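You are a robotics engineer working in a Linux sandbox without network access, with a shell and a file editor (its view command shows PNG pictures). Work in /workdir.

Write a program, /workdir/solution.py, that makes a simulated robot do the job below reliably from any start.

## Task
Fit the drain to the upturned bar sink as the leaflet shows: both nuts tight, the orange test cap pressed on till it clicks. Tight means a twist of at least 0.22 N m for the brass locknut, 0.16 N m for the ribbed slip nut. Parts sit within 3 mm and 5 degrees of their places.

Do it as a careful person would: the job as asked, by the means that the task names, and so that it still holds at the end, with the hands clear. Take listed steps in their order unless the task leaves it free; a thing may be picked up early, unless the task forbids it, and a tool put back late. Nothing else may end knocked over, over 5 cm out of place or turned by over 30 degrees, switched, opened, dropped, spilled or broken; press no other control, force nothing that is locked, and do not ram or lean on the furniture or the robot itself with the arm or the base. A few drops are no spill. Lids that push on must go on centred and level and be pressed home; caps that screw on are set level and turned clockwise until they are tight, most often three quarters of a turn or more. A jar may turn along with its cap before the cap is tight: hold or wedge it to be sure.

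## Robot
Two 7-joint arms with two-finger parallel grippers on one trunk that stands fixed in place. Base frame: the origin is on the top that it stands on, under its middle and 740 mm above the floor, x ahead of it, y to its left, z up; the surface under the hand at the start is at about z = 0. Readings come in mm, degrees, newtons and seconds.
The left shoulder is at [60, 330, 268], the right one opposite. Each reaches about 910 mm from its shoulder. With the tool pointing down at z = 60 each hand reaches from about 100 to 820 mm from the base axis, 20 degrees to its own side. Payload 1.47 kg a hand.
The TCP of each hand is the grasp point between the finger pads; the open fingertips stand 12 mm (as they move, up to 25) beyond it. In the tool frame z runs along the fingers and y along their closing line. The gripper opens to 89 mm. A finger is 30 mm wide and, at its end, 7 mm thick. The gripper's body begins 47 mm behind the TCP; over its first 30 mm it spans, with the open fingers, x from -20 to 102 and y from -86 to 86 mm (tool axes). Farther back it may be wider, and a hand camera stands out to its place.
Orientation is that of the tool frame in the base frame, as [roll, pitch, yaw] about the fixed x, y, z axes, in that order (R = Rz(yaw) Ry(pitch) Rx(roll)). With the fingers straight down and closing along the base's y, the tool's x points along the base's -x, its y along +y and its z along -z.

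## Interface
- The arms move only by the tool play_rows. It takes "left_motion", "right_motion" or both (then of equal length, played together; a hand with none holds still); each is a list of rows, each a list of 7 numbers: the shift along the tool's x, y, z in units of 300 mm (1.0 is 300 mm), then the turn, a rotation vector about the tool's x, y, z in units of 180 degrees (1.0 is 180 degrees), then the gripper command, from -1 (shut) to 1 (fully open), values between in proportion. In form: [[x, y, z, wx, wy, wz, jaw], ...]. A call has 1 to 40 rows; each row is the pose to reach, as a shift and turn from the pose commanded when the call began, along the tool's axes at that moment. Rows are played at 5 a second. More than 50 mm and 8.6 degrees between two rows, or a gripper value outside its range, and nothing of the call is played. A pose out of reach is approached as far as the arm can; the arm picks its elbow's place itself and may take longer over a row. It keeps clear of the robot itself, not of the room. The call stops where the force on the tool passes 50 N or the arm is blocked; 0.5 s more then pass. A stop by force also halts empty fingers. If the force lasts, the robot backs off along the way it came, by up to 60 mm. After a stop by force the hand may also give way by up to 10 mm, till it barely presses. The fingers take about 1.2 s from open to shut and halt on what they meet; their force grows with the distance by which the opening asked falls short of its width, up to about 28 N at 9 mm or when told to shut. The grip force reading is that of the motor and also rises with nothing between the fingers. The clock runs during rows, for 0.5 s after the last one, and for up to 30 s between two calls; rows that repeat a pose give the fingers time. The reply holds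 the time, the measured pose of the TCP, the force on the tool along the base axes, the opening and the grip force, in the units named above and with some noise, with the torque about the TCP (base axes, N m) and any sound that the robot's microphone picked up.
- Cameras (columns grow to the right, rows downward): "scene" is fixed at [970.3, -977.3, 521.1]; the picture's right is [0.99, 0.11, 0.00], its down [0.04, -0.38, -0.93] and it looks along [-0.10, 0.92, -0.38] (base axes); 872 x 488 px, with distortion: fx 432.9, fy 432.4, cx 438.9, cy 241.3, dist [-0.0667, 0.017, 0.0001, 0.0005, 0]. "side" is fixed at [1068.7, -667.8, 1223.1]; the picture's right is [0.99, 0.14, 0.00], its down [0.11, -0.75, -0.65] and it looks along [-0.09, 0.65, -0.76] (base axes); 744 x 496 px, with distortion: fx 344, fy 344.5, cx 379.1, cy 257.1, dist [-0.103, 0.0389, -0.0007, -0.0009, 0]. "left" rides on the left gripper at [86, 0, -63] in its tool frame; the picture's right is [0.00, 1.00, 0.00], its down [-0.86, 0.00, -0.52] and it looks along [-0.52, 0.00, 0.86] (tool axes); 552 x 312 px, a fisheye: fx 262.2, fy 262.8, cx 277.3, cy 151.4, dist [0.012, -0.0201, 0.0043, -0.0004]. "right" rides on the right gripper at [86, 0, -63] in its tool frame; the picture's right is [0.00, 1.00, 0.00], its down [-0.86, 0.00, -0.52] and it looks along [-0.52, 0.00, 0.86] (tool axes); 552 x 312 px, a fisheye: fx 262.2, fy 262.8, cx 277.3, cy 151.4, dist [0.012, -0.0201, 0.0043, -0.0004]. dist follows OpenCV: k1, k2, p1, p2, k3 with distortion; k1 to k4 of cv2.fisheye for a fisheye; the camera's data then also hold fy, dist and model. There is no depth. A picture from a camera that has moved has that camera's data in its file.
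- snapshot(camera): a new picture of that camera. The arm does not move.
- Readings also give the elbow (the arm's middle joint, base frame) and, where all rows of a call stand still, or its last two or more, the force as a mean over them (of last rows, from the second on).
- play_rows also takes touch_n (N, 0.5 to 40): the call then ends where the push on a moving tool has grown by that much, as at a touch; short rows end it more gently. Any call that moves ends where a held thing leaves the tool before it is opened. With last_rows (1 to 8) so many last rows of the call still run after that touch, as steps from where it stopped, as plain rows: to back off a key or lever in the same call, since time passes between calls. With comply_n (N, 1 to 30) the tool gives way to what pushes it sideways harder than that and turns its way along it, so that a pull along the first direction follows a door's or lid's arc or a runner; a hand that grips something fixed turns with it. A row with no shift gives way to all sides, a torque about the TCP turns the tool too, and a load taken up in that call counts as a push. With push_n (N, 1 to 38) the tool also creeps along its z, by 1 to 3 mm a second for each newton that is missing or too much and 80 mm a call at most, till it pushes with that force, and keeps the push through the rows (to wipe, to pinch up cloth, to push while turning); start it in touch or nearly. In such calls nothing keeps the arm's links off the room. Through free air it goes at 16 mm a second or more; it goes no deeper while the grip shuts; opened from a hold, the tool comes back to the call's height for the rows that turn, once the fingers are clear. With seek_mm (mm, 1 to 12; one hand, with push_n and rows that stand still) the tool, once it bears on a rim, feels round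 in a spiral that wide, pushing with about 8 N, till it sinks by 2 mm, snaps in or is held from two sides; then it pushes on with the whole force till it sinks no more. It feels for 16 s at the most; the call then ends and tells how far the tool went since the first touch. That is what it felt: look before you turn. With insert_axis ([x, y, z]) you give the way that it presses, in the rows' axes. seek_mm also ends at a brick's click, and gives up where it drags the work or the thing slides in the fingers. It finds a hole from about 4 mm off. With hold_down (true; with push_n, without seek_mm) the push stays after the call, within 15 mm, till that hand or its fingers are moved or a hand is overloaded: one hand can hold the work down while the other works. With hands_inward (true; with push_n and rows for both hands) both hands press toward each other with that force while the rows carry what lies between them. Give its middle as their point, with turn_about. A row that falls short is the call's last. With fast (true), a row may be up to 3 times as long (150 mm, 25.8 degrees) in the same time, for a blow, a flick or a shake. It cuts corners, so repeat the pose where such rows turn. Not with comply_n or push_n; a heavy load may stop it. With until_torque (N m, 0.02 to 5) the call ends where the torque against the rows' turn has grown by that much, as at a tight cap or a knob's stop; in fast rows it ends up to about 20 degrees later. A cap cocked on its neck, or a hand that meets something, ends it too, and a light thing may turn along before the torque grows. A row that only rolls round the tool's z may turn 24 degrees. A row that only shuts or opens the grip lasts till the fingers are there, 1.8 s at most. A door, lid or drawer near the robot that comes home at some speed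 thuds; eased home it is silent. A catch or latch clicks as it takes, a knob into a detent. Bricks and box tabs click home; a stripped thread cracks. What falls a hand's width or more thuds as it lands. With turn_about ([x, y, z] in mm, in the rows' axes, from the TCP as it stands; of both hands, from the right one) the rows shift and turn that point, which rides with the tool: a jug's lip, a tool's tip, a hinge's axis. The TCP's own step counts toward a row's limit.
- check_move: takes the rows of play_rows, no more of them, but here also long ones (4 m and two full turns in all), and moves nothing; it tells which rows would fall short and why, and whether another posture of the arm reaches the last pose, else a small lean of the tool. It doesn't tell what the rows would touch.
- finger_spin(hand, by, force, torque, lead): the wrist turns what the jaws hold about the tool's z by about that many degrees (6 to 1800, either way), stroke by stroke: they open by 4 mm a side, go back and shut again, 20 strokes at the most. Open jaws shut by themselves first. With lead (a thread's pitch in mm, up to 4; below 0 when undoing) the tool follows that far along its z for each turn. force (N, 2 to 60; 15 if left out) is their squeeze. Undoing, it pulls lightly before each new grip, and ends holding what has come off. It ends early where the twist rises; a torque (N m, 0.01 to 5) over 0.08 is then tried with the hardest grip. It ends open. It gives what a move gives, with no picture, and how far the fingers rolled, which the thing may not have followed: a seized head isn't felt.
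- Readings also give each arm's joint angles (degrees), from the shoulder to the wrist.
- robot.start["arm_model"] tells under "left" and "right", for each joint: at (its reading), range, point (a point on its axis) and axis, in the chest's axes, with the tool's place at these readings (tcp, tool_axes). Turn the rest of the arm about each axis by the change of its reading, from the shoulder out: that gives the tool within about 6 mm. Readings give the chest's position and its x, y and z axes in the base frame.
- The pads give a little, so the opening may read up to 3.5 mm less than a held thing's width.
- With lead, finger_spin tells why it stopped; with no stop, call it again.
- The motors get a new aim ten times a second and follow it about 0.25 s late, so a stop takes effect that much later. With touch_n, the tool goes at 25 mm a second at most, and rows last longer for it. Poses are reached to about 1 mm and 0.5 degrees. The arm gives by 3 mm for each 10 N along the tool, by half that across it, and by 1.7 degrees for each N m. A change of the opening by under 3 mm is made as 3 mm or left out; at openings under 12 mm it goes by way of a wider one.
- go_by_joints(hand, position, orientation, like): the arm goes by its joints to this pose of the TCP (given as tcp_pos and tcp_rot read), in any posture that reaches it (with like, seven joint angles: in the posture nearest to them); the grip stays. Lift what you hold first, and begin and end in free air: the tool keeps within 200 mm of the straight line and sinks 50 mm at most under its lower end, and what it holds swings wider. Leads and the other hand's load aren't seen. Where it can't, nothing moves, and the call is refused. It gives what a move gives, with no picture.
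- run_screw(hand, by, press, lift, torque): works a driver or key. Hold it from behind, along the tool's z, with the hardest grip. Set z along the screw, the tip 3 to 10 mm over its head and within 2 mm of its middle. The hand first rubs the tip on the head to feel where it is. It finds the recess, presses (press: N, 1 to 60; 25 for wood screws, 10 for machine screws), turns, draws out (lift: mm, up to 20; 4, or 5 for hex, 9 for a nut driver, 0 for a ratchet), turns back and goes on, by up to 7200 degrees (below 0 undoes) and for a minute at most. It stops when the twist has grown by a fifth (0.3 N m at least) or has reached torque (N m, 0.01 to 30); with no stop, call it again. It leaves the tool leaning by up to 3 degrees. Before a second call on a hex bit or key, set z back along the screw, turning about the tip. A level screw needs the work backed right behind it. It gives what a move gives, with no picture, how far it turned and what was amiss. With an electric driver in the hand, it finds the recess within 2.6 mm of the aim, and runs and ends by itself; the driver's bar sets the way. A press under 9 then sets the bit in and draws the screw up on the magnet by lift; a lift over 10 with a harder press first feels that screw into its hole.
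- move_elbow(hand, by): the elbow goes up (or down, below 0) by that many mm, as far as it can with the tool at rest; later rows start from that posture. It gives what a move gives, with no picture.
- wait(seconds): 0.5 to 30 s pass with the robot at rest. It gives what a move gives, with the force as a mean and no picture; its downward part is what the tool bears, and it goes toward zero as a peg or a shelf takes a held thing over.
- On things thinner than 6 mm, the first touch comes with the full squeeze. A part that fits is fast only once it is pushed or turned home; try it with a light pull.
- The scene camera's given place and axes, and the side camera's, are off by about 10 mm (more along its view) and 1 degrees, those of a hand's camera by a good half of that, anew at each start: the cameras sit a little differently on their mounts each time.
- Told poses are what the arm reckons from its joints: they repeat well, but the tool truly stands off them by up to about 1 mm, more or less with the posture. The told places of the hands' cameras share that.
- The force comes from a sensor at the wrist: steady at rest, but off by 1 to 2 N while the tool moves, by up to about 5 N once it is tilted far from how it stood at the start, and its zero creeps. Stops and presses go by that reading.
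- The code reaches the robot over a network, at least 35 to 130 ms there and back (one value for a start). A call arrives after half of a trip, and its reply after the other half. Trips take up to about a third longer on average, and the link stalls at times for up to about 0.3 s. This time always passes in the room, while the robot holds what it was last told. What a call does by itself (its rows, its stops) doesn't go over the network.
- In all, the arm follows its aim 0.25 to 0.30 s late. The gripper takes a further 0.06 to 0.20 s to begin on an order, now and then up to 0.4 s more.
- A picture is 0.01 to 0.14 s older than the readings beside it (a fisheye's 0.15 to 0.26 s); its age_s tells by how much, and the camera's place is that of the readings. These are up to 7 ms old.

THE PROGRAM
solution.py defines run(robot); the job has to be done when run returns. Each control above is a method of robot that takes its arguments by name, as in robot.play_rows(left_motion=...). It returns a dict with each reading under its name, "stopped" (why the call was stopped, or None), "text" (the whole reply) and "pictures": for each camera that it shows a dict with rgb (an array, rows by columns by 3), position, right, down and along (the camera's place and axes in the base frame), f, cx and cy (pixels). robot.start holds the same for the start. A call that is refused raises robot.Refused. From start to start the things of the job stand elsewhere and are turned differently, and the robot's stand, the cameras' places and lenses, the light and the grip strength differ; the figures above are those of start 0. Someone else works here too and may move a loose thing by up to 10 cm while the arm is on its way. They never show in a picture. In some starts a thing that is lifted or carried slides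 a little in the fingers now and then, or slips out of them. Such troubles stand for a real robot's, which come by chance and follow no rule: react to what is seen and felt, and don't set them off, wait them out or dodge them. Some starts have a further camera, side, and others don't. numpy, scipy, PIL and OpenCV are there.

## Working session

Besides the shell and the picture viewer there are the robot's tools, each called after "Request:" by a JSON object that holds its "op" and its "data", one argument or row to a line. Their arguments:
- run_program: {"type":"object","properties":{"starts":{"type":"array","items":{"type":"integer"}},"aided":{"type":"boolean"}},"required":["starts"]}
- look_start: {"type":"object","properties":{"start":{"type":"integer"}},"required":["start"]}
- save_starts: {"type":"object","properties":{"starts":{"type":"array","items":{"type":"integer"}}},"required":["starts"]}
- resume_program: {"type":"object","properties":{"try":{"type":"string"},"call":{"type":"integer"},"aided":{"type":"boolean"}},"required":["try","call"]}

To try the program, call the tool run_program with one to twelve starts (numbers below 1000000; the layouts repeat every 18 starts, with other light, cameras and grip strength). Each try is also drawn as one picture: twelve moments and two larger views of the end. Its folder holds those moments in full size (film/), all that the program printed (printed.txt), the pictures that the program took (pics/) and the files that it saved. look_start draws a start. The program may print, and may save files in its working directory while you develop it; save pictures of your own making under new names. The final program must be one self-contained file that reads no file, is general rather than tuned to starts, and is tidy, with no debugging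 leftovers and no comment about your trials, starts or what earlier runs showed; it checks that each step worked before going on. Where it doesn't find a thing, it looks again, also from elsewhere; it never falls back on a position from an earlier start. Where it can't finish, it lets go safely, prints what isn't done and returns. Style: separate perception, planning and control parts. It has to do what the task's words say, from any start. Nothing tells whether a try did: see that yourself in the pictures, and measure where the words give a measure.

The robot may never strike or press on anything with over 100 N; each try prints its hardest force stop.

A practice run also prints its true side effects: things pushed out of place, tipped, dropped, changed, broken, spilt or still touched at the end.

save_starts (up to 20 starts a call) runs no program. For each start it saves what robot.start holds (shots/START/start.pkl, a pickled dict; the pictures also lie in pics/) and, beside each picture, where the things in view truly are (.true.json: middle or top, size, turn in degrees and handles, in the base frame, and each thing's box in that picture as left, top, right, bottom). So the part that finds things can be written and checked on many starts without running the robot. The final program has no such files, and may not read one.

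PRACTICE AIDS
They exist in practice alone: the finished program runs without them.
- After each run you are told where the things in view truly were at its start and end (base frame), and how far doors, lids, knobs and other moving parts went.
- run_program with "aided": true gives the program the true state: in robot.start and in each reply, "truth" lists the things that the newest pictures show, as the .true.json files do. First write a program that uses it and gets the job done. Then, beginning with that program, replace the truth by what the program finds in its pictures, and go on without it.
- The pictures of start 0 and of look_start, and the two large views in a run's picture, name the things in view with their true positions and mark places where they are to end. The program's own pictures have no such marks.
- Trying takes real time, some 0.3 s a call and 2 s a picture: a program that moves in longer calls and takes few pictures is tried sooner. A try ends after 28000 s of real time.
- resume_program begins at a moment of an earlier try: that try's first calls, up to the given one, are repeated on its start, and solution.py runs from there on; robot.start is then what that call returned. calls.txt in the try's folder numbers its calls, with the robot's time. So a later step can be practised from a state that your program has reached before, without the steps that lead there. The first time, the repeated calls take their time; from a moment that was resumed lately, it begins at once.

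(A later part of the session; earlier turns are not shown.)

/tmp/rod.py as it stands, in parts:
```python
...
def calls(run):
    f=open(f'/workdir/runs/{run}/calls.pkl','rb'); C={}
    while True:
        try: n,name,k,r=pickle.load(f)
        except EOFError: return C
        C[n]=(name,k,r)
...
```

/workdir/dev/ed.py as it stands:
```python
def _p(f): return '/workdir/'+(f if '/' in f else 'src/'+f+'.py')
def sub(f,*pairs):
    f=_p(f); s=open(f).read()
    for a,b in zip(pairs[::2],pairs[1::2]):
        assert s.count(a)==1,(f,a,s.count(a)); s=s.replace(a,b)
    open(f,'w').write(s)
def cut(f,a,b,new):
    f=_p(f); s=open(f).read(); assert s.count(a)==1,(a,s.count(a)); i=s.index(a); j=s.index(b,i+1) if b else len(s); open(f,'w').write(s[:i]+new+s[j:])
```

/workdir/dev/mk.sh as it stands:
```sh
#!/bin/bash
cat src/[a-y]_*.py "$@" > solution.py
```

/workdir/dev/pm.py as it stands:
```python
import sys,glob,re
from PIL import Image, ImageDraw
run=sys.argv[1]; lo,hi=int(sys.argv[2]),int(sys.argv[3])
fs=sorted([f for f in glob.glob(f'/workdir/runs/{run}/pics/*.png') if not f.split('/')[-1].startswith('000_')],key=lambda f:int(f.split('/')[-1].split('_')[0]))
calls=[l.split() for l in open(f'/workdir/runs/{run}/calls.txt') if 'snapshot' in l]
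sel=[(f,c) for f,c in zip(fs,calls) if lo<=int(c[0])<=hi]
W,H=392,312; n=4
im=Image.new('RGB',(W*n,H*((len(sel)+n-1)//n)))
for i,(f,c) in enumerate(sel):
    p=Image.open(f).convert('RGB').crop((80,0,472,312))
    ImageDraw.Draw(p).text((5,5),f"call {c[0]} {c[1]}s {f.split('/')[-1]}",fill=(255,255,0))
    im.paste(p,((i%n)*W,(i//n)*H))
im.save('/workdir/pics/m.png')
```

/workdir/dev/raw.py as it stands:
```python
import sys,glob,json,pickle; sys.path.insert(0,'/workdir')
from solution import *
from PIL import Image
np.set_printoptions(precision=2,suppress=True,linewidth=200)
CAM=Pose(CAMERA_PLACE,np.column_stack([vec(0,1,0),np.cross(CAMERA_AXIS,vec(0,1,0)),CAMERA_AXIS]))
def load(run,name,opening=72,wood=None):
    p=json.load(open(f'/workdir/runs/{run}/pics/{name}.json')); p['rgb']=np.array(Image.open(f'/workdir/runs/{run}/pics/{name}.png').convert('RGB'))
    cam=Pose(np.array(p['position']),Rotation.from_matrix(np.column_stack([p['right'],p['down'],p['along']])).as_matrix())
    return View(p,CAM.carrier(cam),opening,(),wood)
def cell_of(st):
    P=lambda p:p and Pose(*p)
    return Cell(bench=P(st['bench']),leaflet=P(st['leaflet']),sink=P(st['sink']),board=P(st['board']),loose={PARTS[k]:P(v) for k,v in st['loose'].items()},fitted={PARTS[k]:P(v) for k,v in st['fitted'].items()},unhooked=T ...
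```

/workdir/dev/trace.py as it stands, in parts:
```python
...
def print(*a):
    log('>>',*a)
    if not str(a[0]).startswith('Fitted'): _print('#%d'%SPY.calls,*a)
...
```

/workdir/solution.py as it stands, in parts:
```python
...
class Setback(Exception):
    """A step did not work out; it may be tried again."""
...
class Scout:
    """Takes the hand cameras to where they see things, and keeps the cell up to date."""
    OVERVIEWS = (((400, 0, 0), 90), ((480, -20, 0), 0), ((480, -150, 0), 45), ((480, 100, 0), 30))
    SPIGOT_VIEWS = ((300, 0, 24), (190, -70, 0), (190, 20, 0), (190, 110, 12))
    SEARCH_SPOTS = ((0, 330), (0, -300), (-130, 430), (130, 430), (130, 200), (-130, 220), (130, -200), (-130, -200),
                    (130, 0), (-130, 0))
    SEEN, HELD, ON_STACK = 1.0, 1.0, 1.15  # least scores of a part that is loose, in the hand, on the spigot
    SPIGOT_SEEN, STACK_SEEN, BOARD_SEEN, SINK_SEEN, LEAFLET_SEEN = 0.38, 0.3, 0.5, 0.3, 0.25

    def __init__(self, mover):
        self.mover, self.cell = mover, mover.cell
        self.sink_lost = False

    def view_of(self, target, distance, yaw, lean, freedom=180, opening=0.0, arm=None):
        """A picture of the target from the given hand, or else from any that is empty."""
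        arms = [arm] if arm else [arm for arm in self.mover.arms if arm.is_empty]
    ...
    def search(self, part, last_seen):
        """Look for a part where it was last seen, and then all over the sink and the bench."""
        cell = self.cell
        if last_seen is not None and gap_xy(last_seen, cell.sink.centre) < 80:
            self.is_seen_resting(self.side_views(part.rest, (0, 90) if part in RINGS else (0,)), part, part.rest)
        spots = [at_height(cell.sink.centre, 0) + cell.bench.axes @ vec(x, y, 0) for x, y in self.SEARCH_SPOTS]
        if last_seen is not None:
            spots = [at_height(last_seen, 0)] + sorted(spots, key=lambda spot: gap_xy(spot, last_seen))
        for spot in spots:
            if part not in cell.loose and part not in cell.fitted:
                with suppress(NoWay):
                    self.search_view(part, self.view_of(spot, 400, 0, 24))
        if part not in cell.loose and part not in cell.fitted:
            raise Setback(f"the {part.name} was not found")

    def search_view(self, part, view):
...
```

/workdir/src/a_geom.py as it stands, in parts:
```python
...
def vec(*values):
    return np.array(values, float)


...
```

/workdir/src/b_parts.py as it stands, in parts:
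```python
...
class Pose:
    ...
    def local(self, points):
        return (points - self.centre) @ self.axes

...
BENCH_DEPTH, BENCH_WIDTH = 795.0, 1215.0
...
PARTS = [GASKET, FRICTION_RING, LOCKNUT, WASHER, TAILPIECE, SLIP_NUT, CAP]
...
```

```bash
cd /workdir && python dev/pm.py 088_start206 318 395; sed -n 330,385p runs/088_start206/calls.txt | tr '\n' ';'; for n in 352 378 381 389 400 405 412 417; do python -c "
import json;d=json.load(open('runs/088_start206/pics/${n}_left.json'));print($n,d['position'],d['along'])"; done
```

```text
330 475.9 s go_by_joints;331 477.2 s go_by_joints;332 478.5 s go_by_joints;333 479.5 s play_rows;334 480.6 s wait;335 480.7 s snapshot;336 483.0 s play_rows;337 484.1 s wait;338 484.2 s snapshot;339 486.3 s play_rows;340 490.3 s play_rows;341 491.8 s play_rows;342 493.2 s play_rows;343 494.4 s play_rows;344 495.5 s wait;345 495.6 s snapshot;346 506.6 s go_by_joints;347 507.9 s go_by_joints;348 509.2 s go_by_joints;349 510.7 s go_by_joints;350 512.3 s go_by_joints;351 513.8 s go_by_joints;352 515.7 s go_by_joints;353 518.3 s go_by_joints;354 519.4 s wait;355 519.5 s snapshot;356 524.6 s go_by_joints;357 526.9 s go_by_joints;358 528.4 s go_by_joints;359 529.5 s wait;360 529.5 s snapshot;361 533.9 s go_by_joints;362 535.3 s go_by_joints;363 537.2 s go_by_joints;364 538.5 s go_by_joints;365 539.7 s go_by_joints;366 540.8 s wait;367 540.9 s snapshot;368 544.0 s go_by_joints;369 545.1 s go_by_joints;370 546.2 s wait;371 546.3 s snapshot;372 550.3 s go_by_joints;373 551.4 s go_by_joints;374 553.6 s go_by_joints;375 555.8 s go_by_joints;376 558.0 s go_by_joints;377 560.6 s play_rows;378 561.6 s wait;379 561.7 s snapshot;380 566.9 s go_by_joints;381 569.1 s go_by_joints;382 570.3 s go_by_joints;383 571.5 s go_by_joints;384 572.6 s wait;385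 572.7 s snapshot;352 [613.7, 76.5, 264.9] [-0.678, 0.0009, -0.7351]
378 [377.3, 399.2, 224.4] [-0.1134, 0.0073, -0.9935]
381 [337.4, 404.2, 173.1] [-0.11, 0.0078, -0.9939]
389 [337.2, 404.7, 198.4] [-0.1114, 0.0069, -0.9937]
400 [654.4, 475.2, 340.1] [-0.5202, -0.0014, -0.8541]
405 [346.8, 528.1, 399.9] [0.0591, -0.0596, -0.9965]
412 [707.4, 407.4, 341.0] [-0.5163, -0.0002, -0.8564]
417 [681.0, 507.0, 397.1] [-0.1217, 0.0029, -0.9926]
```

View /workdir/pics/m.png

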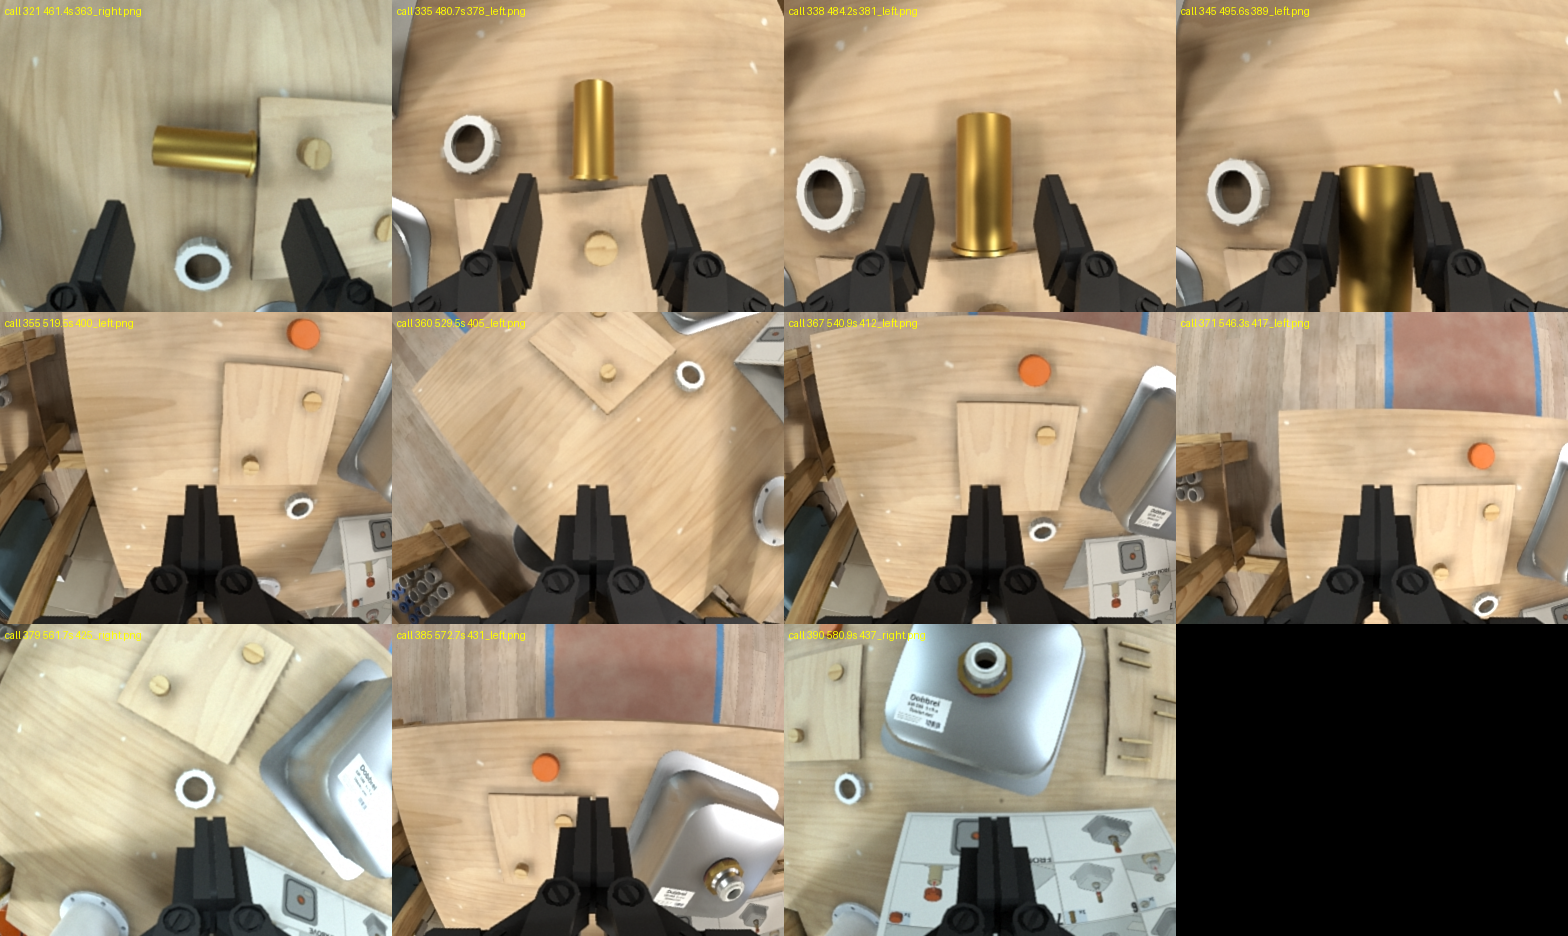

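```bash
cd /workdir && python - <<'E'
import glob,re,collections,os
tot=collections.Counter(); lost=collections.Counter(); n=0
for d in sorted(glob.glob('runs/0[5-9]*_start*')):
    f=d+'/log.txt' if os.path.exists(d+'/log.txt') else d+'/printed.txt'
    if not os.path.exists(f): continue
    s=open(f).read()
    if 'DROPPED' in s or 'Fitted: rubber' not in s: continue
    n+=1
    for p in re.findall(r'Setback: the ([a-z ]+) is not in the hand',s): tot[p]+=1
    for p in re.findall(r'Stopped: the ([a-z ]+) was not found',s): lost[p]+=1; print(d,p)
print(n,tot,lost)
E
cat src/h_mover.py; sed -n 110,252p src/e_plan.py
```

```text
runs/050_start109 tailpiece washer
runs/075_start196 friction ring
runs/088_start206 tailpiece
109 Counter({'locknut': 13, 'tailpiece washer': 9, 'tailpiece': 8, 'slip nut': 4, 'test cap': 4}) Counter({'tailpiece washer': 1, 'friction ring': 1, 'tailpiece': 1})


class Mover:
    """Carries out plans: whole-arm journeys, and short straight moves that are checked beforehand."""

    def __init__(self, robot, cell):
        readings = dict(robot.start)
        self.cell, self.arms = cell, [Arm(robot, readings, name, self.prepare) for name in ("right", "left")]
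        self.right, self.left = self.arms
        self.planner = Planner(cell, self.arms)

    def look(self, arm):
        other = self.planner.other(arm)
        return arm.look(other.kin.blocks(other.posture, 0.0))

    def start(self, options, arms, leaflet=True, surcharge=None, staying=None):
        """Bring one of the arms to the first pose of the best option that works out; returns that plan.

        The other arm makes room, unless it is `staying` or still hooked over the rod.
        """
        staying = staying if self.cell.unhooked else self.left
        keep_off = staying.kin.blocks(staying.posture) if staying else ()
        plans = self.planner.plans(options, arms, leaflet, keep_off)
        for plan in itertools.islice(surcharged(plans, surcharge) if surcharge else plans, 8):
            if (staying or self.make_room(plan)) and self.travel(plan.arm, plan.posture):
                self.mind_the_rod(plan.arm, plan.option.poses)
                if self.is_clear(plan.arm, plan.option.poses, leaflet):
                    return plan
        raise NoWay("no safe way there was found")

    def start_right_handed(self, options):
        """The same for long work, which is left to the arm by the rod only where the other cannot do it."""
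        with suppress(NoWay):
            return self.start(options, [self.right])
        return self.start(options, [self.left])

    def mind_the_rod(self, arm, poses):
        """The arm picks its elbow's place itself and may have let it creep towards the rod: swing it back."""
        if arm is self.left and self.cell.unhooked:
            with suppress(NoWay):
                for posture in self.planner.elbow_swing(arm, poses):
                    arm.go_by_joints(posture, arm.aim)

    def prepare(self, arm, poses):
        """Before any straight move: it is not made if it would take the arm to the rod."""
        self.mind_the_rod(arm, poses)
        if self.cell.unhooked:
            postures = arm.kin.trail(arm.posture[None], [arm.tool, *poses])[0][:, 0]
            gaps = arm.kin.clearance(postures, [self.cell.rail()], fingers=False)
            if gaps.min() < min(5.0, gaps[0] - 1.0):
                raise NoWay(f"the {arm.name} arm would come too near the rod")

    def is_clear(self, arm, poses, leaflet=True):
        blocks, posture = self.planner.blocks_for(arm, leaflet), arm.posture[None]
        now = arm.kin.clearance(posture, blocks, fingers=False)[0]
        return self.planner.gaps_along(arm, posture, [arm.tool, *poses], blocks)[0] > min(6.0, now - 2.0)

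    def move_clear(self, arm, goals):
        """Move straight to the first of the goals that the arm has room for, if there is one."""
        for goal in goals:
            if self.is_clear(arm, [goal]):
                return arm.move(goal)

    def travel(self, arm, posture):
        """Go by joints along a planned route; it is planned anew where the arm strays from it."""
        with suppress(NoWay):
            for _ in range(3):
                if all(self.follow_leg(arm, waypoint) for waypoint in self.planner.route(arm, posture)):
                    return True
        return False

    def follow_leg(self, arm, waypoint):
        """Go in steps short enough to leave the arm no choice of way; whether it kept to them."""
        start = arm.posture
        narrow = arm.kin.gaps(joint_line(start, waypoint), self.cell.room_blocks())[:, :-1].min() < 50
        count = int(np.abs(waypoint - start).max() / (25 if narrow else 42)) + 1
        for posture in np.linspace(start, waypoint, count + 1)[1:]:
            arm.go_by_joints(posture)
            if np.abs(arm.posture - posture).max() > 12:
                return False
        return True

    def make_room(self, plan):
        """Send the other arm away if it is near where this plan leads; whether it is then out of the way."""
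        arm, other = plan.arm, self.planner.other(plan.arm)

        def gap():
            blocks = other.kin.blocks(other.posture)
            return self.planner.gaps_along(arm, plan.posture[None], plan.option.poses, blocks)[0]

        near = min(np.linalg.norm(pose.centre - other.tool.centre) for pose in plan.option.poses) < 250
        way = arm.kin.clearance(joint_line(arm.posture, plan.posture), other.kin.blocks(other.posture)).min()
        if near or way < 35 or gap() < 35:
            self.park(other, arm.kin.blocks(plan.posture))
        return gap() > self.planner.SAFE_GAP

    def park(self, arm, keep_off=()):
        """Put an arm away to its own side."""
        plans = self.planner.plans(park_options(arm.kin.shoulder), [arm], keep_off=keep_off)
        return any(self.travel(arm, plan.posture) for plan in itertools.islice(plans, 3))

    def withdraw(self, arm):
        """Take the hand out from among the things into free air."""
        blocks = self.cell.air_blocks()
        for _ in range(8):
            if arm.kin.clearance(arm.posture[None], blocks)[0] <= 12:
                self.move_clear(arm, [arm.aim.raised(30), arm.aim.drawn_back(30)])

    def unhook(self):
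        """Bring the left elbow round the rod, while the right hand holds the leaflet out of its way."""
        cell, left = self.cell, self.left
        if is_hooked(cell, left.kin, left.posture):
            route, home = unhooking(left.posture), cell.leaflet
            shift = leaflet_shift(cell, left.kin, route)
            if shift.any():
                self.pinch_leaflet(shift)
                self.slide_leaflet(shift)
            try:
                for posture in widen(left.kin, route, self.planner.blocks_for(left) + cell.air_blocks())[2::2]:
                    left.go_by_joints(posture)
            finally:
                if shift.any():
                    self.slide_leaflet(home.centre - cell.leaflet.centre)
                    self.right.grip(PINCH_OPENING)
                    self.right.move(self.right.aim.drawn_back(90))
        cell.unhooked = True
        cell.rail_passed = left.kin.clearance(left.posture[None], [cell.rail(300.0)])[0] > 20

    def pinch_leaflet(self, shift):
        right = self.right
        poses = self.start(pinch_options(self.cell.leaflet, shift), [right], leaflet=False).option.poses
        right.grip(PINCH_OPENING)
        if not right.feel(poses[1], step=5.0, force=5.0):
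            right.grip(0.0)
        if not 1.0 < right.opening < 8.0:
            right.grip(PINCH_OPENING)
            right.move(poses[0])
            raise Setback("the fingers did not get hold of the leaflet's edge")

    def slide_leaflet(self, shift):
        self.right.shift(shift, step=8.0)
        self.cell.leaflet = Pose(self.cell.leaflet.centre + shift, self.cell.leaflet.axes)
    def rim(self, height):
        return Block(at_height(self.sink.centre, 0), vec(RIM_HALF, RIM_HALF, height), self.sink.axes)

    def is_free(self, points, margin):
        """Whether the points lie on the bare bench top, this far from its edges and from all that stands on it."""
        local = self.bench.local(points)[..., :2]
        on_bench = np.all((local < -2 * margin) & (local > 2 * margin - vec(BENCH_DEPTH, BENCH_WIDTH)))
        blocks = [self.rim(BOWL_TOP), *self.board_blocks(), *self.part_blocks(), *self.leaflet_blocks()]
        return on_bench and all(block.distance(points).min() > margin for block in blocks)

    def move_sink(self, pose):
        self.fitted = {part: at.within(self.sink).carried_by(pose) for part, at in self.fitted.items()}
        self.sink = pose

    def air_blocks(self):
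        """What is kept clear of on the way from one place to another."""
        if self.sink is None:
            return [Block(np.zeros(3), vec(2000, 2000, 150))]
        column = Block.capsule(at_height(self.sink.centre, 0), at_height(self.sink.centre, self.stack_top() - 20), 30)
        return [Block(np.zeros(3), vec(2000, 2000, 45)), self.bowl(15), column] + self.part_blocks()


def hand_gap(tool, opening, blocks):
    """Smallest gap between the hand, with the fingers this far open, and the blocks."""
    centres, radii = finger_balls(opening)
    for a, b, radius in HAND_CAPSULES:
        balls = balls_along(a, b, radius)
        centres, radii = np.vstack([centres, balls]), np.append(radii, [radius] * len(balls))
    return min((block.distance(tool.place(centres)) - radii).min() for block in blocks)


@dataclass
class Option:
    """One way to do a step: the first pose is reached through free air, the others by straight moves."""
    cost: float
    poses: list
    scope: float = 0.0  # of a grasp: mm that the hand may stop short; of a wrench: degrees in a stroke


@dataclass
class Plan:
    cost: float
    arm: object
    posture: np.ndarray
    option: Option


def surcharged(plans, surcharge):
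    """Reorders plans that come best first, by what each makes the following step cost; endless costs drop out."""
    waiting = []
    for plan in plans:
        while waiting and waiting[-1].cost <= plan.cost:
            yield waiting.pop()
        plan.cost += surcharge(plan.arm, plan.option)
        waiting = sorted(waiting + [plan] * bool(plan.cost < np.inf), key=lambda plan: -plan.cost)
    yield from reversed(waiting)


class Planner:
    """Chooses arm, posture and route so that nothing but the fingers comes near anything."""
    SAFE_GAP, GOOD_GAP = 12.0, 40.0

    def __init__(self, cell, arms):
        self.cell, self.arms = cell, arms

    def other(self, arm):
        return next(other for other in self.arms if other is not arm)

    def blocks_for(self, arm, leaflet=True):
        other = self.other(arm)
        return self.cell.solid_blocks(leaflet) + other.kin.blocks(other.posture)

    @staticmethod
    def gaps_along(arm, postures, poses, blocks):
        """For each posture at the first pose: the arm's least gap on straight moves through the rest."""
        trail, good = arm.kin.trail(postures, poses)
        return np.where(good, arm.kin.least_gaps(trail, blocks), -100.0)

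    def rate(self, arm, option, blocks, in_room):
        """The best posture for an option, as a plan, or None."""
        kin, other = arm.kin, self.other(arm)
        if not all(kin.may_reach(pose) for pose in option.poses):
            return None
        postures = kin.postures_for(option.poses[0])
        if len(postures):
            postures = postures[(kin.clearance(postures, blocks) > self.SAFE_GAP) & in_room(postures)]
        if not len(postures):
            return None
        trail, good = kin.trail(postures, option.poses)
        gaps = kin.least_gaps(trail, blocks)
        good &= gaps > self.SAFE_GAP
        if not good.any():
            return None
        postures, trail, gaps = postures[good], trail[:, good], gaps[good]
        ways = np.linspace(arm.posture, postures, 10)[1:-1]
        way_gaps = kin.clearance(ways.reshape(-1, 7), blocks).reshape(len(ways), -1).min(axis=0)
        costs = (option.cost + 0.6 * np.maximum(self.GOOD_GAP - gaps, 0) + np.clip(15 - way_gaps, 0, 30)
                 + 1.2 * np.maximum(self.GOOD_GAP - kin.least_gaps(trail, self.cell.room_blocks()), 0)
                 + np.clip(30 - kin.least_gaps(trail, other.kin.blocks(other.posture)[:11]), 0, 60)
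                 + 0.1 * np.maximum(50 - postures[:, 3], 0) + 0.03 * np.abs(postures[:, 4])
                 + np.abs(postures - arm.posture) @ vec(0.03, 0.03, 0.02, 0.0, 0.02, 0.0, 0.01)
                 + 0.15 * np.maximum(np.abs(postures - arm.posture)[:, :3] - 100, 0).sum(axis=1))
        return Plan(costs.min(), arm, postures[np.argmin(costs)], option)

    def elbow_swing(self, arm, poses):
        """Postures that swing the elbow away, the tool at rest, where straight moves would bring it near the rod."""
        kin, rod, blocks, poses = arm.kin, [self.cell.rail()], self.blocks_for(arm), [arm.tool, *poses]
        now = self.gaps_along(arm, arm.posture[None], poses, rod)[0]
        if now > self.SAFE_GAP + 4 or now == -100.0:
            return []
        best, least = (now + 4, []), min(self.SAFE_GAP, self.gaps_along(arm, arm.posture[None], poses, blocks)[0] - 1)
        for way in (-1, 1):
            swing = kin.swings(arm.posture, way)
            free = (kin.clearance(swing, blocks, fingers=False) > least) & kin.in_range(swing, 4.0)
            free = np.logical_and.accumulate(free) & (self.gaps_along(arm, swing, poses, blocks) > least)
            rod_gaps = np.minimum(self.gaps_along(arm, swing, poses, rod), 32)
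            gains = np.where(free, rod_gaps - np.arange(len(swing)), -100.0)
            best = max(best, (gains.max(), swing[1:np.argmax(gains) + 1]), key=lambda found: found[0])
        return best[1]

    def plans(self, options, arms, leaflet=True, keep_off=()):
        """Yields workable plans, the best first. An arm that is in the way is expected to make room."""
        blocks, found = self.cell.solid_blocks(leaflet) + list(keep_off), []
        fixed = self.cell.room_blocks() + self.cell.leaflet_blocks()
        rooms = [arm.kin.shoulder_room(arm.posture, fixed) for arm in arms]
        for option in sorted(options, key=lambda option: option.cost):
            while found and found[-1].cost < option.cost + 3.0:
                yield found.pop()
            rated = [self.rate(arm, option, blocks + [self.other(arm).kin.column], room)
                     for arm, room in zip(arms, rooms)]
            found = sorted(found + [plan for plan in rated if plan], key=lambda plan: -plan.cost)
        yield from reversed(found)

    def least_cost(self, options, arms):
        return next((plan.cost for plan in self.plans(options, arms)), np.inf)

    def route(self, arm, posture):
        blocks = self.blocks_for(arm) + self.cell.air_blocks()
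        for margin, tries in ((30, 150), (20, 400), (12, 800), (7, 1500)):
            route = find_route(arm.kin, arm.posture, posture, blocks, margin, tries)
            if route:
                return route
        raise NoWay("no route was found")
```

```bash
cd /workdir && cat > dev/carry.py <<'E'
import sys,os; sys.path.insert(0,'/workdir/dev')
from raw import *
import collections
rows=collections.defaultdict(list); nrun=0
for d in sorted(glob.glob('runs/0[67]*_start*')):
    if not os.path.exists(d+'/calls.pkl') or 'DROPPED' in open(d+'/log.txt').read(): continue
    fs=sorted(glob.glob(d+'/p_*.pkl'))
    if len(fs)<30: continue
    bench=cell_of(pickle.load(open(fs[20],'rb'))['state']).bench; nrun+=1
    f=open(d+'/calls.pkl','rb'); last=None
    while True:
        try: n,name,k,r=pickle.load(f)
        except EOFError: break
        if last and name in('go_by_joints','play_rows'):
            h=k.get('hand') or ('left' if 'left_motion' in k else 'right')
            w=r[h+'_width']; a,b=vec(*last[h+'_tcp_pos']),vec(*r[h+'_tcp_pos'])
            if last[h+'_finger_force']>10 and 8<last[h+'_width']<62 and abs(w-last[h+'_width'])<3 and n>90 and np.linalg.norm(a-b)>5:
                part=min(PARTS,key=lambda p:abs(p.width-w)).name
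                l=bench.local((a+b)/2); edge=min(-l[0],-l[1],BENCH_WIDTH+l[1]); dt=r['time']-last['time']
                rows[part].append((name=='go_by_joints',edge,(a[2]+b[2])/2,np.linalg.norm((a-b)[:2]),np.linalg.norm(a-b),dt))
        if name!='snapshot': last=r
print(nrun)
for p,v in rows.items():
    v=np.array(v); g=v[v[:,0]==1]
    print(p,'legs/run %.1f'%(len(g)/nrun),'edge pct',np.percentile(g[:,1],[0,2,10,25,50]).round(),'z',np.percentile(g[:,2],[10,50,90,100]).round(),'len',np.percentile(g[:,3],[10,50,90,100]).round(),'path/run %.0f + %.0f'%(g[:,4].sum()/nrun,v[v[:,0]==0][:,4].sum()/nrun))
E
python dev/carry.py; cat dev/slides.py | head -30; grep -n "def find_route" -A42 src/d_kin.py
```

```text
62
rubber gasket legs/run 4.2 edge pct [ 44.  63. 101. 130. 160.] z [138. 198. 215. 234.] len [ 11.  61. 113. 189.] path/run 275 + 134
friction ring legs/run 3.4 edge pct [106. 134. 147. 157. 170.] z [136. 202. 212. 264.] len [ 15. 103. 216. 263.] path/run 369 + 161
locknut legs/run 4.0 edge pct [ 83. 171. 184. 195. 208.] z [140. 200. 220. 304.] len [ 10.  71. 142. 267.] path/run 327 + 172
tailpiece washer legs/run 4.5 edge pct [ 62.  80. 110. 145. 182.] z [122. 192. 227. 303.] len [ 13.  61. 166. 383.] path/run 394 + 154
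tailpiece legs/run 4.9 edge pct [ 55.  68. 115. 134. 163.] z [113. 170. 249. 272.] len [ 14.  68. 133. 286.] path/run 411 + 217
slip nut legs/run 4.7 edge pct [-48.  56.  77. 115. 165.] z [131. 254. 304. 322.] len [ 13.  52. 180. 508.] path/run 450 + 434
test cap legs/run 4.1 edge pct [  6.  61. 105. 149. 184.] z [138. 263. 305. 349.] len [ 13.  40. 183. 444.] path/run 366 + 130
import glob,re,sys
import numpy as np
for d in sorted(glob.glob('/workdir/runs/0[2-9]*')):
    try: L=open(d+'/log.txt').read().split('\n')
    except: continue
    out=[]
    for l in L:
        m=re.search(r'(p\d+) .*sight_held (.*?) from \[([^\]]*)\] ax(\S+) to \[([^\]]*)\] .*s=(\S+) ax(\S+)',l)
        if m:
            a=np.array(m[3].split(),float); b=np.array(m[5].split(),float)
            if np.linalg.norm(a-b)>2.8: out.append('%s %s %s ax%+.0f s%s'%(m[1],m[2][-6:],(b-a).round(1),float(m[7])-float(m[4]),m[6]))
        if 'not in the hand' in l or 'left the tool' in l: out.append(l[:140])
    if out: print(d[-11:]); print('   '+'\n   '.join(out[:9]))
199:def find_route(kin, start, goal, blocks, margin, tries=1500):
200-    """Postures from start to goal whose joint-space segments keep the margin, or None (RRT-connect)."""
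201-    ends = np.array([start, goal])
202-    allowance = np.minimum(kin.gaps(ends, blocks) - 1.0, margin)  # for each block, as near as the ends are to it
203-
204-    def clear_count(line):
205-        away = np.abs(line[:, None] - ends).max(axis=2)
206-        need = np.minimum((allowance + 0.6 * np.maximum(away[..., None] - 3.0, 0.0)).min(axis=1), margin)
207-        bad = np.flatnonzero(np.any(kin.gaps(line, blocks) < need, axis=1))
208-        return bad[0] if len(bad) else len(line)
209-
210-    def is_clear(a, b):
211-        line = joint_line(a, b)
212-        return clear_count(line) == len(line)
213-
214-    def grow(tree, target):
215-        nodes = np.array([node for node, _ in tree])
216-        parent = int(np.argmin(((nodes - target) ** 2) @ vec(4, 4, 2, 2, 0.5, 0.5, 0.1)))
217-        line = joint_line(nodes[parent], target)
218-        count = clear_count(line)
219-        if count < len(line) and count < 4:
220-            return None
221-        tree.append((line[-1] if count == len(line) else line[count - 2], parent))
222-        return count == len(line)
223-
224-    def trace(tree):
225-        index, nodes = len(tree) - 1, []
226-        while index is not None:
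227-            node, index = tree[index]
228-            nodes.append(node)
229-        return nodes
230-
231-    if is_clear(start, goal):
232-        return [goal]
233-    random = np.random.default_rng(1)
234-    trees = [(start, None)], [(goal, None)]
235-    for attempt in range(tries):
236-        first, second = trees[attempt % 2], trees[1 - attempt % 2]
237-        if random.random() < 0.6:
238-            seed = first[random.integers(len(first))][0]
239-        else:
240-            seed = start + (goal - start) * random.random()
241-        target = np.clip(seed + random.normal(size=7) * vec(30, 18, 35, 20, 20, 20, 20), *kin.limits.T)
```

```bash
cd /workdir && sed -n 188,505p src/j_fitter.py
```

```text
        def taking_cost(_, option):
            return mover.planner.least_cost(takeovers(option.poses[0]), [taker])

        def placing_cost(arm, option):
            return self.placing_cost(arm, part, grasp.held.carried_by(giver.tool).within(option.poses[1]))

        mover.park(taker)
        offers = offer_options(self.cell, grasp.held, np.sign(taker.kin.shoulder[1]))
        mover.start(offers, [giver], surcharge=taking_cost)
        self.check_held(mover.look(giver))
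        far, near = mover.start(takeovers(giver.tool), [taker], surcharge=placing_cost, staying=giver).option.poses
        taker.grip(part.width + PRE_OPEN)
        taker.settle(near)
        if taker.feel(taker.aim.drawn_back(-HANDOVER_GAP), step=3.0, force=5.0):
            taker.move(far)
            raise Setback(f"the hands met in passing the {part.name}")
        self.shut_on(taker, part)
        held = grasp.held.carried_by(giver.tool).within(taker.tool)
        self.release(giver)
        centred = Pose(held.centre * vec(1, 0, 1), held.axes)
        self.grasp = Grasp(part, taker, centred, Pose(grasp.origin.centre), taker.opening)
        giver.move(giver.aim.drawn_back(2 * HANDOVER_GAP))
        self.check_held(mover.look(taker))

    def put_back(self):
        """Set the held part down where it was taken, unless that was on the sink, or else on the bench near there."""
        grasp = self.grasp
        options = lay_down_options(self.cell, grasp.part, grasp.held, grasp.origin)
        if grasp.origin.centre[2] < BOWL_TOP:
            tool = grasp.held.carrier(grasp.origin)
            options.append(Option(0.0, [tool.raised(25).drawn_back(70), tool.raised(25), tool]))
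        self.set_down(options)

    def set_down(self, options, surcharge=None):
        grasp, arm = self.grasp, self.grasp.arm
        _, near, down = self.mover.start(options, [arm], surcharge=surcharge).option.poses
        arm.move(near)
        arm.feel(down.raised(-4))
        self.cell.loose[grasp.part] = grasp.held.carried_by(arm.tool)
        self.release(arm)
        arm.move(arm.aim.drawn_back(70))

    def release(self, arm):
        arm.grip(self.grasp.part.width + PRE_OPEN)
        self.cell.let_go.add(self.grasp.part)
        self.grasp = None

    def place(self):
        """Lower the held part onto the stack, let it go there and see how it rests."""
        cell, grasp = self.cell, self.grasp
        part, arm = grasp.part, grasp.arm
        self.mover.start(place_options(cell, part, grasp.held, grasp.failed_yaws), [arm])
        target, yaw = self.find_target(self.mover.look(arm)), bearing(arm.tool.axes[:, 1]) + 90
        grasp.failed_yaws.append(yaw)
        for probes in probe_groups(part):
            over, near, down = lowering(cell, part, grasp.held, target, yaw)
            if not self.mover.is_clear(arm, [over, near, down]):
                raise NoWay(f"the {part.name} cannot be lowered as it is held")
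            arm.move(over)
            arm.settle(near)
            if self.lower(arm, down.within(near).carried_by(arm.aim), probes):
                break
            arm.move(over)
            self.check_held(self.mover.look(arm))
        else:
            raise Setback(f"the {part.name} did not go on")
        cell.fitted[part] = grasp.held.carried_by(arm.tool)
        self.last_seen[part] = cell.sink.centre
        self.release(arm)
        back = max(cell.stack_top() + 75 - arm.aim.centre[2], 40)
        self.mover.move_clear(arm, [arm.aim.drawn_back(back), arm.aim.raised(back)])
        self.scout.inspect(self.mover.look(arm), part, part.rest)

    def find_target(self, view):
        """The middle of the stack's top, from a view past the held part."""
        cell, grasp = self.cell, self.grasp
        self.check_held(view)
        hiding = [(grasp.part.shape, grasp.held.carried_by(view.tool))]
        self.scout.check_stack(view, hiding)
        if TAILPIECE not in cell.fitted:
            return cell.sink.centre
        hiding += [(shape, pose) for shape, pose in cell.stack() if shape is not TAILPIECE.shape]
        tube = fit(TAILPIECE.shape, cell.fitted[TAILPIECE], [view], (1.5, 1.5, 0.1, 1, 1, 0.1), hiding)
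        return tube.place(vec(0, 0, TAILPIECE.shape.high))

    def lower(self, arm, goal, probes):
        """Feel the part down; where it bears on a rim, try again a little to the side."""
        part, held = self.grasp.part, self.grasp.held
        for offset in probes:
            aside = Pose(goal.centre + turn(UP, bearing(goal.axes[:, 1]) + 90) @ offset, goal.axes)
            arm.move(Pose(at_height(aside.centre, arm.aim.centre[2]), goal.axes))
            if not arm.feel(aside) and part is LOCKNUT:
                self.feel_for_thread(arm)
            tips = arm.tool.place(fingertip(part.width) * UP)
            on_tips = (part is WASHER or part.offset) and tips[2] < SPIGOT_TOP + 2.2
            if on_tips or held.carried_by(arm.tool).centre[2] < part.release[1]:
                return True
            arm.move(arm.aim.raised(6.0 if part is SLIP_NUT else 3.0))
        return False

    def feel_for_thread(self, arm):
        """Lift a locknut that has gone down without meeting its thread. It catches on it, or else it is upside down."""
        grasp = self.grasp
        if not arm.feel(arm.aim.raised(self.cell.stack_top() + 10 - grasp.part.shape.low - grasp.part.release[0])):
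            self.turn_over()

    def turn_over(self):
        """Turn over a nut that has just been lifted off the spigot: upside down it takes no thread."""
        grasp = self.grasp
        grasp.held, grasp.origin = grasp.held.turned_over(), grasp.origin.turned_over()
        self.mover.move_clear(grasp.arm, [grasp.arm.aim.raised(40)])
        self.hand_over()
        raise Setback(f"the {grasp.part.name} did not take the thread")

    def tamp(self, part):
        """Push a ring that is hung up on the spigot down with the fingertips."""
        plan = self.mover.start(tamp_options(self.cell, part, next(self.tamp_angles)), self.mover.arms)
        arm, (above, near, *stages) = plan.arm, plan.option.poses
        arm.grip(TAMPS[0][0])
        arm.settle(near)
        aim = arm.aim
        for (opening, _), down in zip(TAMPS, stages):
            arm.grip(opening)
            arm.feel(down.within(near).carried_by(aim), step=2.5, force=8.0)
            arm.move(arm.aim.raised(2.0))
        arm.move(above)
        arm.grip(75.0)
        self.scout.inspect(self.mover.look(arm), part, part.rest)

    def screw_down(self, part):
        """Turn a nut down its thread stroke by stroke until it is tight; whether it is then seen on its seat."""
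        nut = at_height(self.cell.sink.centre, self.cell.fitted[part].centre[2])
        plan = self.mover.start_right_handed(wrench_options(part, Pose(nut, self.cell.fitted[part].axes)))
        arm, (far, near, first), stroke = plan.arm, plan.option.poses[:3], plan.option.scope
        arm.grip(part.width + 11)
        self.scout.check_stack(self.mover.look(arm))
        nut = at_height(self.cell.sink.centre, nut[2])
        wrench = Wrench(arm, part, nut, bearing(first.axes[:, 1]) + 90)
        arm.settle(wrench.pose().drawn_back(55))
        if not wrench.engage():
            arm.move(near)
            raise Setback(f"the fingers did not get round the {part.name}")
        if nut[2] < part.seat + 3:
            self.check_on_thread(wrench)
        for count in itertools.count():
            tight = wrench.stroke(stroke)
            self.cell.fitted[part] = wrench.nut_pose()
            wrench.go_back()
            if tight or wrench.turned >= 360 * self.MOST_TURNS:
                break
            if count == 0:
                self.check_on_thread(wrench)
        arm.move(wrench.pose().drawn_back(55))
        view = self.mover.look(arm)
        arm.move(far)
        self.scout.inspect(view, part, part.seat)
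        return tight and self.cell.is_seated(part)

    def check_on_thread(self, wrench):
        """Try the nut with a light pull; one that comes off is turned over."""
        if wrench.pull(self.cell.stack_top() + 10):
            arm, part = wrench.arm, wrench.part
            self.grasp = Grasp(part, arm, wrench.nut_pose().within(arm.tool), self.cell.fitted.pop(part), arm.opening)
            self.turn_over()

    def press_cap(self, snaps_before):
        """Press the cap home with the shut fingertips, harder and harder until it is heard to snap."""
        top = self.cell.fitted[CAP].place(vec(0, 0, CAP.shape.high))
        plan = self.mover.start(press_options(top), self.mover.arms)
        arm, (high, near, _) = plan.arm, plan.option.poses
        arm.grip(0.0)
        arm.settle(near)
        idle = arm.force[2]
        arm.feel(near.raised(-12))
        for _ in range(14):
            push = arm.force[2] - idle
            if push > self.HARDEST_PRESS or (self.snaps() > snaps_before and push > 15):
                break
            if arm.play([arm.aim.raised(-2.0)] * 2):
                break
        arm.move(high)
        arm.grip(60.0)
        self.scout.inspect(self.mover.look(arm), CAP, CAP.seat)
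        return self.cell.is_seated(CAP) and self.snaps() > snaps_before

    def snaps(self):
        return sum(arm.snaps for arm in self.mover.arms)


class Wrench:
    """A hand used as a wrench on a nut. `angle` counts clockwise from where a stroke begins."""
    LAST_PACE, CREEP, SNUG = 6.0, 1.5, 0.15

    def __init__(self, arm, part, nut, yaw):
        self.arm, self.part, self.thread = arm, part, THREADS[part]
        self.nut, self.yaw, self.angle, self.turned = nut, yaw, 0.0, 0.0
        self.idle = 0.0

    def pose(self, angle=0.0, sunk=0.0):
        return wrench_pose(self.part, self.nut - sunk * UP, self.yaw - angle)

    def nut_pose(self):
        return Pose(self.nut, turn(UP, self.yaw - self.angle + 22.5))

    def pull(self, height):
        """Whether a light pull lifts the nut off to that height. One that has dropped past its thread catches on it."""
        arm = self.arm
        arm.move(arm.aim.raised(2.5))  # keeps the fingertips off the ring under the locknut
        self.grip()
        start = arm.tool.centre[2]
        caught = arm.feel(arm.aim.raised(height - self.part.shape.low - self.nut[2]))
        risen = arm.tool.centre[2] - start
        self.check_grip()
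        if not caught:
            self.nut = self.nut + risen * UP
            return True
        if risen > 4:
            self.nut, self.turned = at_height(self.nut, self.part.rest), 0.0
        self.let_go()
        arm.move(self.pose(self.angle))
        return False

    def engage(self):
        self.arm.feel(self.pose(), step=3.0, force=5.0)
        return np.linalg.norm(self.arm.tool.centre - self.pose().centre) < 4

    def grip(self):
        self.idle = self.arm.twist_about(self.nut)
        self.arm.grip(0.0)
        self.check_grip()

    def check_grip(self):
        if abs(self.arm.opening - self.part.width) > 5:
            self.let_go()
            raise Setback(f"the fingers do not hold the {self.part.name}")

    def let_go(self):
        self.arm.grip(self.part.width + 11)

    def sinking(self, degrees):
        return min(self.thread.pitch * degrees / 360, self.nut[2] - self.part.seat)

    def stroke(self, end):
        """Turn the nut through a stroke and let go of it; whether it has proved tight."""
        self.grip()
        while self.angle < end - self.CREEP and self.turn_to(end):
            self.grip_anew()
            if self.tighten(end + STROKE_RESERVE) and self.twist_released() > self.thread.enough:
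                return True
            self.grip_anew()
        self.let_go()
        return False

    def grip_anew(self):
        self.let_go()
        self.arm.move(self.pose(self.angle))
        self.grip()

    def twist_released(self):
        """Let go; the twist that thereby falls away is the nut's own, whatever the sensor's zero has done."""
        gripped = self.steady_twist()
        self.let_go()
        return gripped - self.steady_twist()

    def steady_twist(self):
        twists = []
        for _ in range(3):
            self.arm.rest()
            twists.append(self.twist())
        return np.mean(twists)

    def turn_to(self, end):
        """Turn the nut on, following its thread; whether it became snug before the end."""
        start = self.angle
        nearly_home = self.nut[2] - self.sinking(end - start) < self.part.seat + 1.5
        pace = self.LAST_PACE if nearly_home else self.thread.pace
        angles = np.linspace(start, end, int((end - start) / pace) + 2)[1:]
        poses = [self.pose(angle, self.sinking(angle - start)) for angle in angles]
        is_snug = self.arm.play(poses, until_torque=self.SNUG) is not None
        middle, reached = (start + end) / 2, self.yaw - 90 - bearing(self.arm.tool.axes[:, 1])
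        self.advance(middle + wrap(reached - middle) if is_snug else end)
        return is_snug

    def advance(self, angle):
        self.nut = self.nut - UP * self.sinking(angle - self.angle)
        self.turned, self.angle = self.turned + angle - self.angle, angle

    def twist(self):
        return self.arm.twist_about(self.nut) - self.idle

    def tighten(self, end):
        """Creep on, leaning on the nut so that the sink stays put; whether the twist wanted was reached and kept."""
        firm_steps = slack_steps = 0
        while self.angle < end - self.CREEP and slack_steps < 7:
            self.arm.play([self.pose(self.angle + self.CREEP, 2.5)])
            self.advance(self.angle + self.CREEP)
            twist = self.twist()
            if twist > self.thread.enough:
                self.arm.rest()
                twist = min(twist, self.twist())
            firm_steps += twist > self.thread.enough
            slack_steps += twist < self.SNUG
            if twist > self.thread.twist or firm_steps == 4:
                return True
        return False

    def go_back(self):
        """Turn the open hand back to the stroke's start, or to the first of the nut's flats after it."""
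        start = self.angle % 45 if self.part.shape.flats else 0.0
        angles = np.linspace(self.angle, start, int((self.angle - start) / (1.25 * self.thread.pace)) + 2)
        if self.arm.play([self.pose(angle) for angle in angles]):
            raise Setback(f"the open hand caught on the {self.part.name}")
        self.angle = start
```

```bash
cd /workdir && python - <<'E'
import sys; sys.path.insert(0,'dev')
from ed import *
sub('i_scout','''                    (130, 0), (-130, 0))
''','''                    (130, 0), (-130, 0))
    SEARCH_ANGLES = ((0, 24), (0, 4), (90, 4), (-90, 4))  # yaw and lean; the next is taken after a search in vain
''',
'''        self.sink_lost = False

    def view_of(''','''        self.sink_lost = False
        self.vain_searches = 0

    def view_of(''',
'''        for spot in spots:
''','''        yaw, lean = self.SEARCH_ANGLES[self.vain_searches % len(self.SEARCH_ANGLES)]
        for spot in spots:
''',
'self.view_of(spot, 400, 0, 24))','self.view_of(spot, 400, yaw, lean))',
'''            raise Setback(f"the {part.name} was not found")
''','''            self.vain_searches += 1
            raise Setback(f"the {part.name} was not found")
        self.vain_searches = 0
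''')
E
dev/mk.sh && awk 'length>120' solution.py; python -c "import solution"; cp solution.py dev/bak/solution_089.py; cp -r src dev/bak/src_ctx17b
```

```text
(no output)
```

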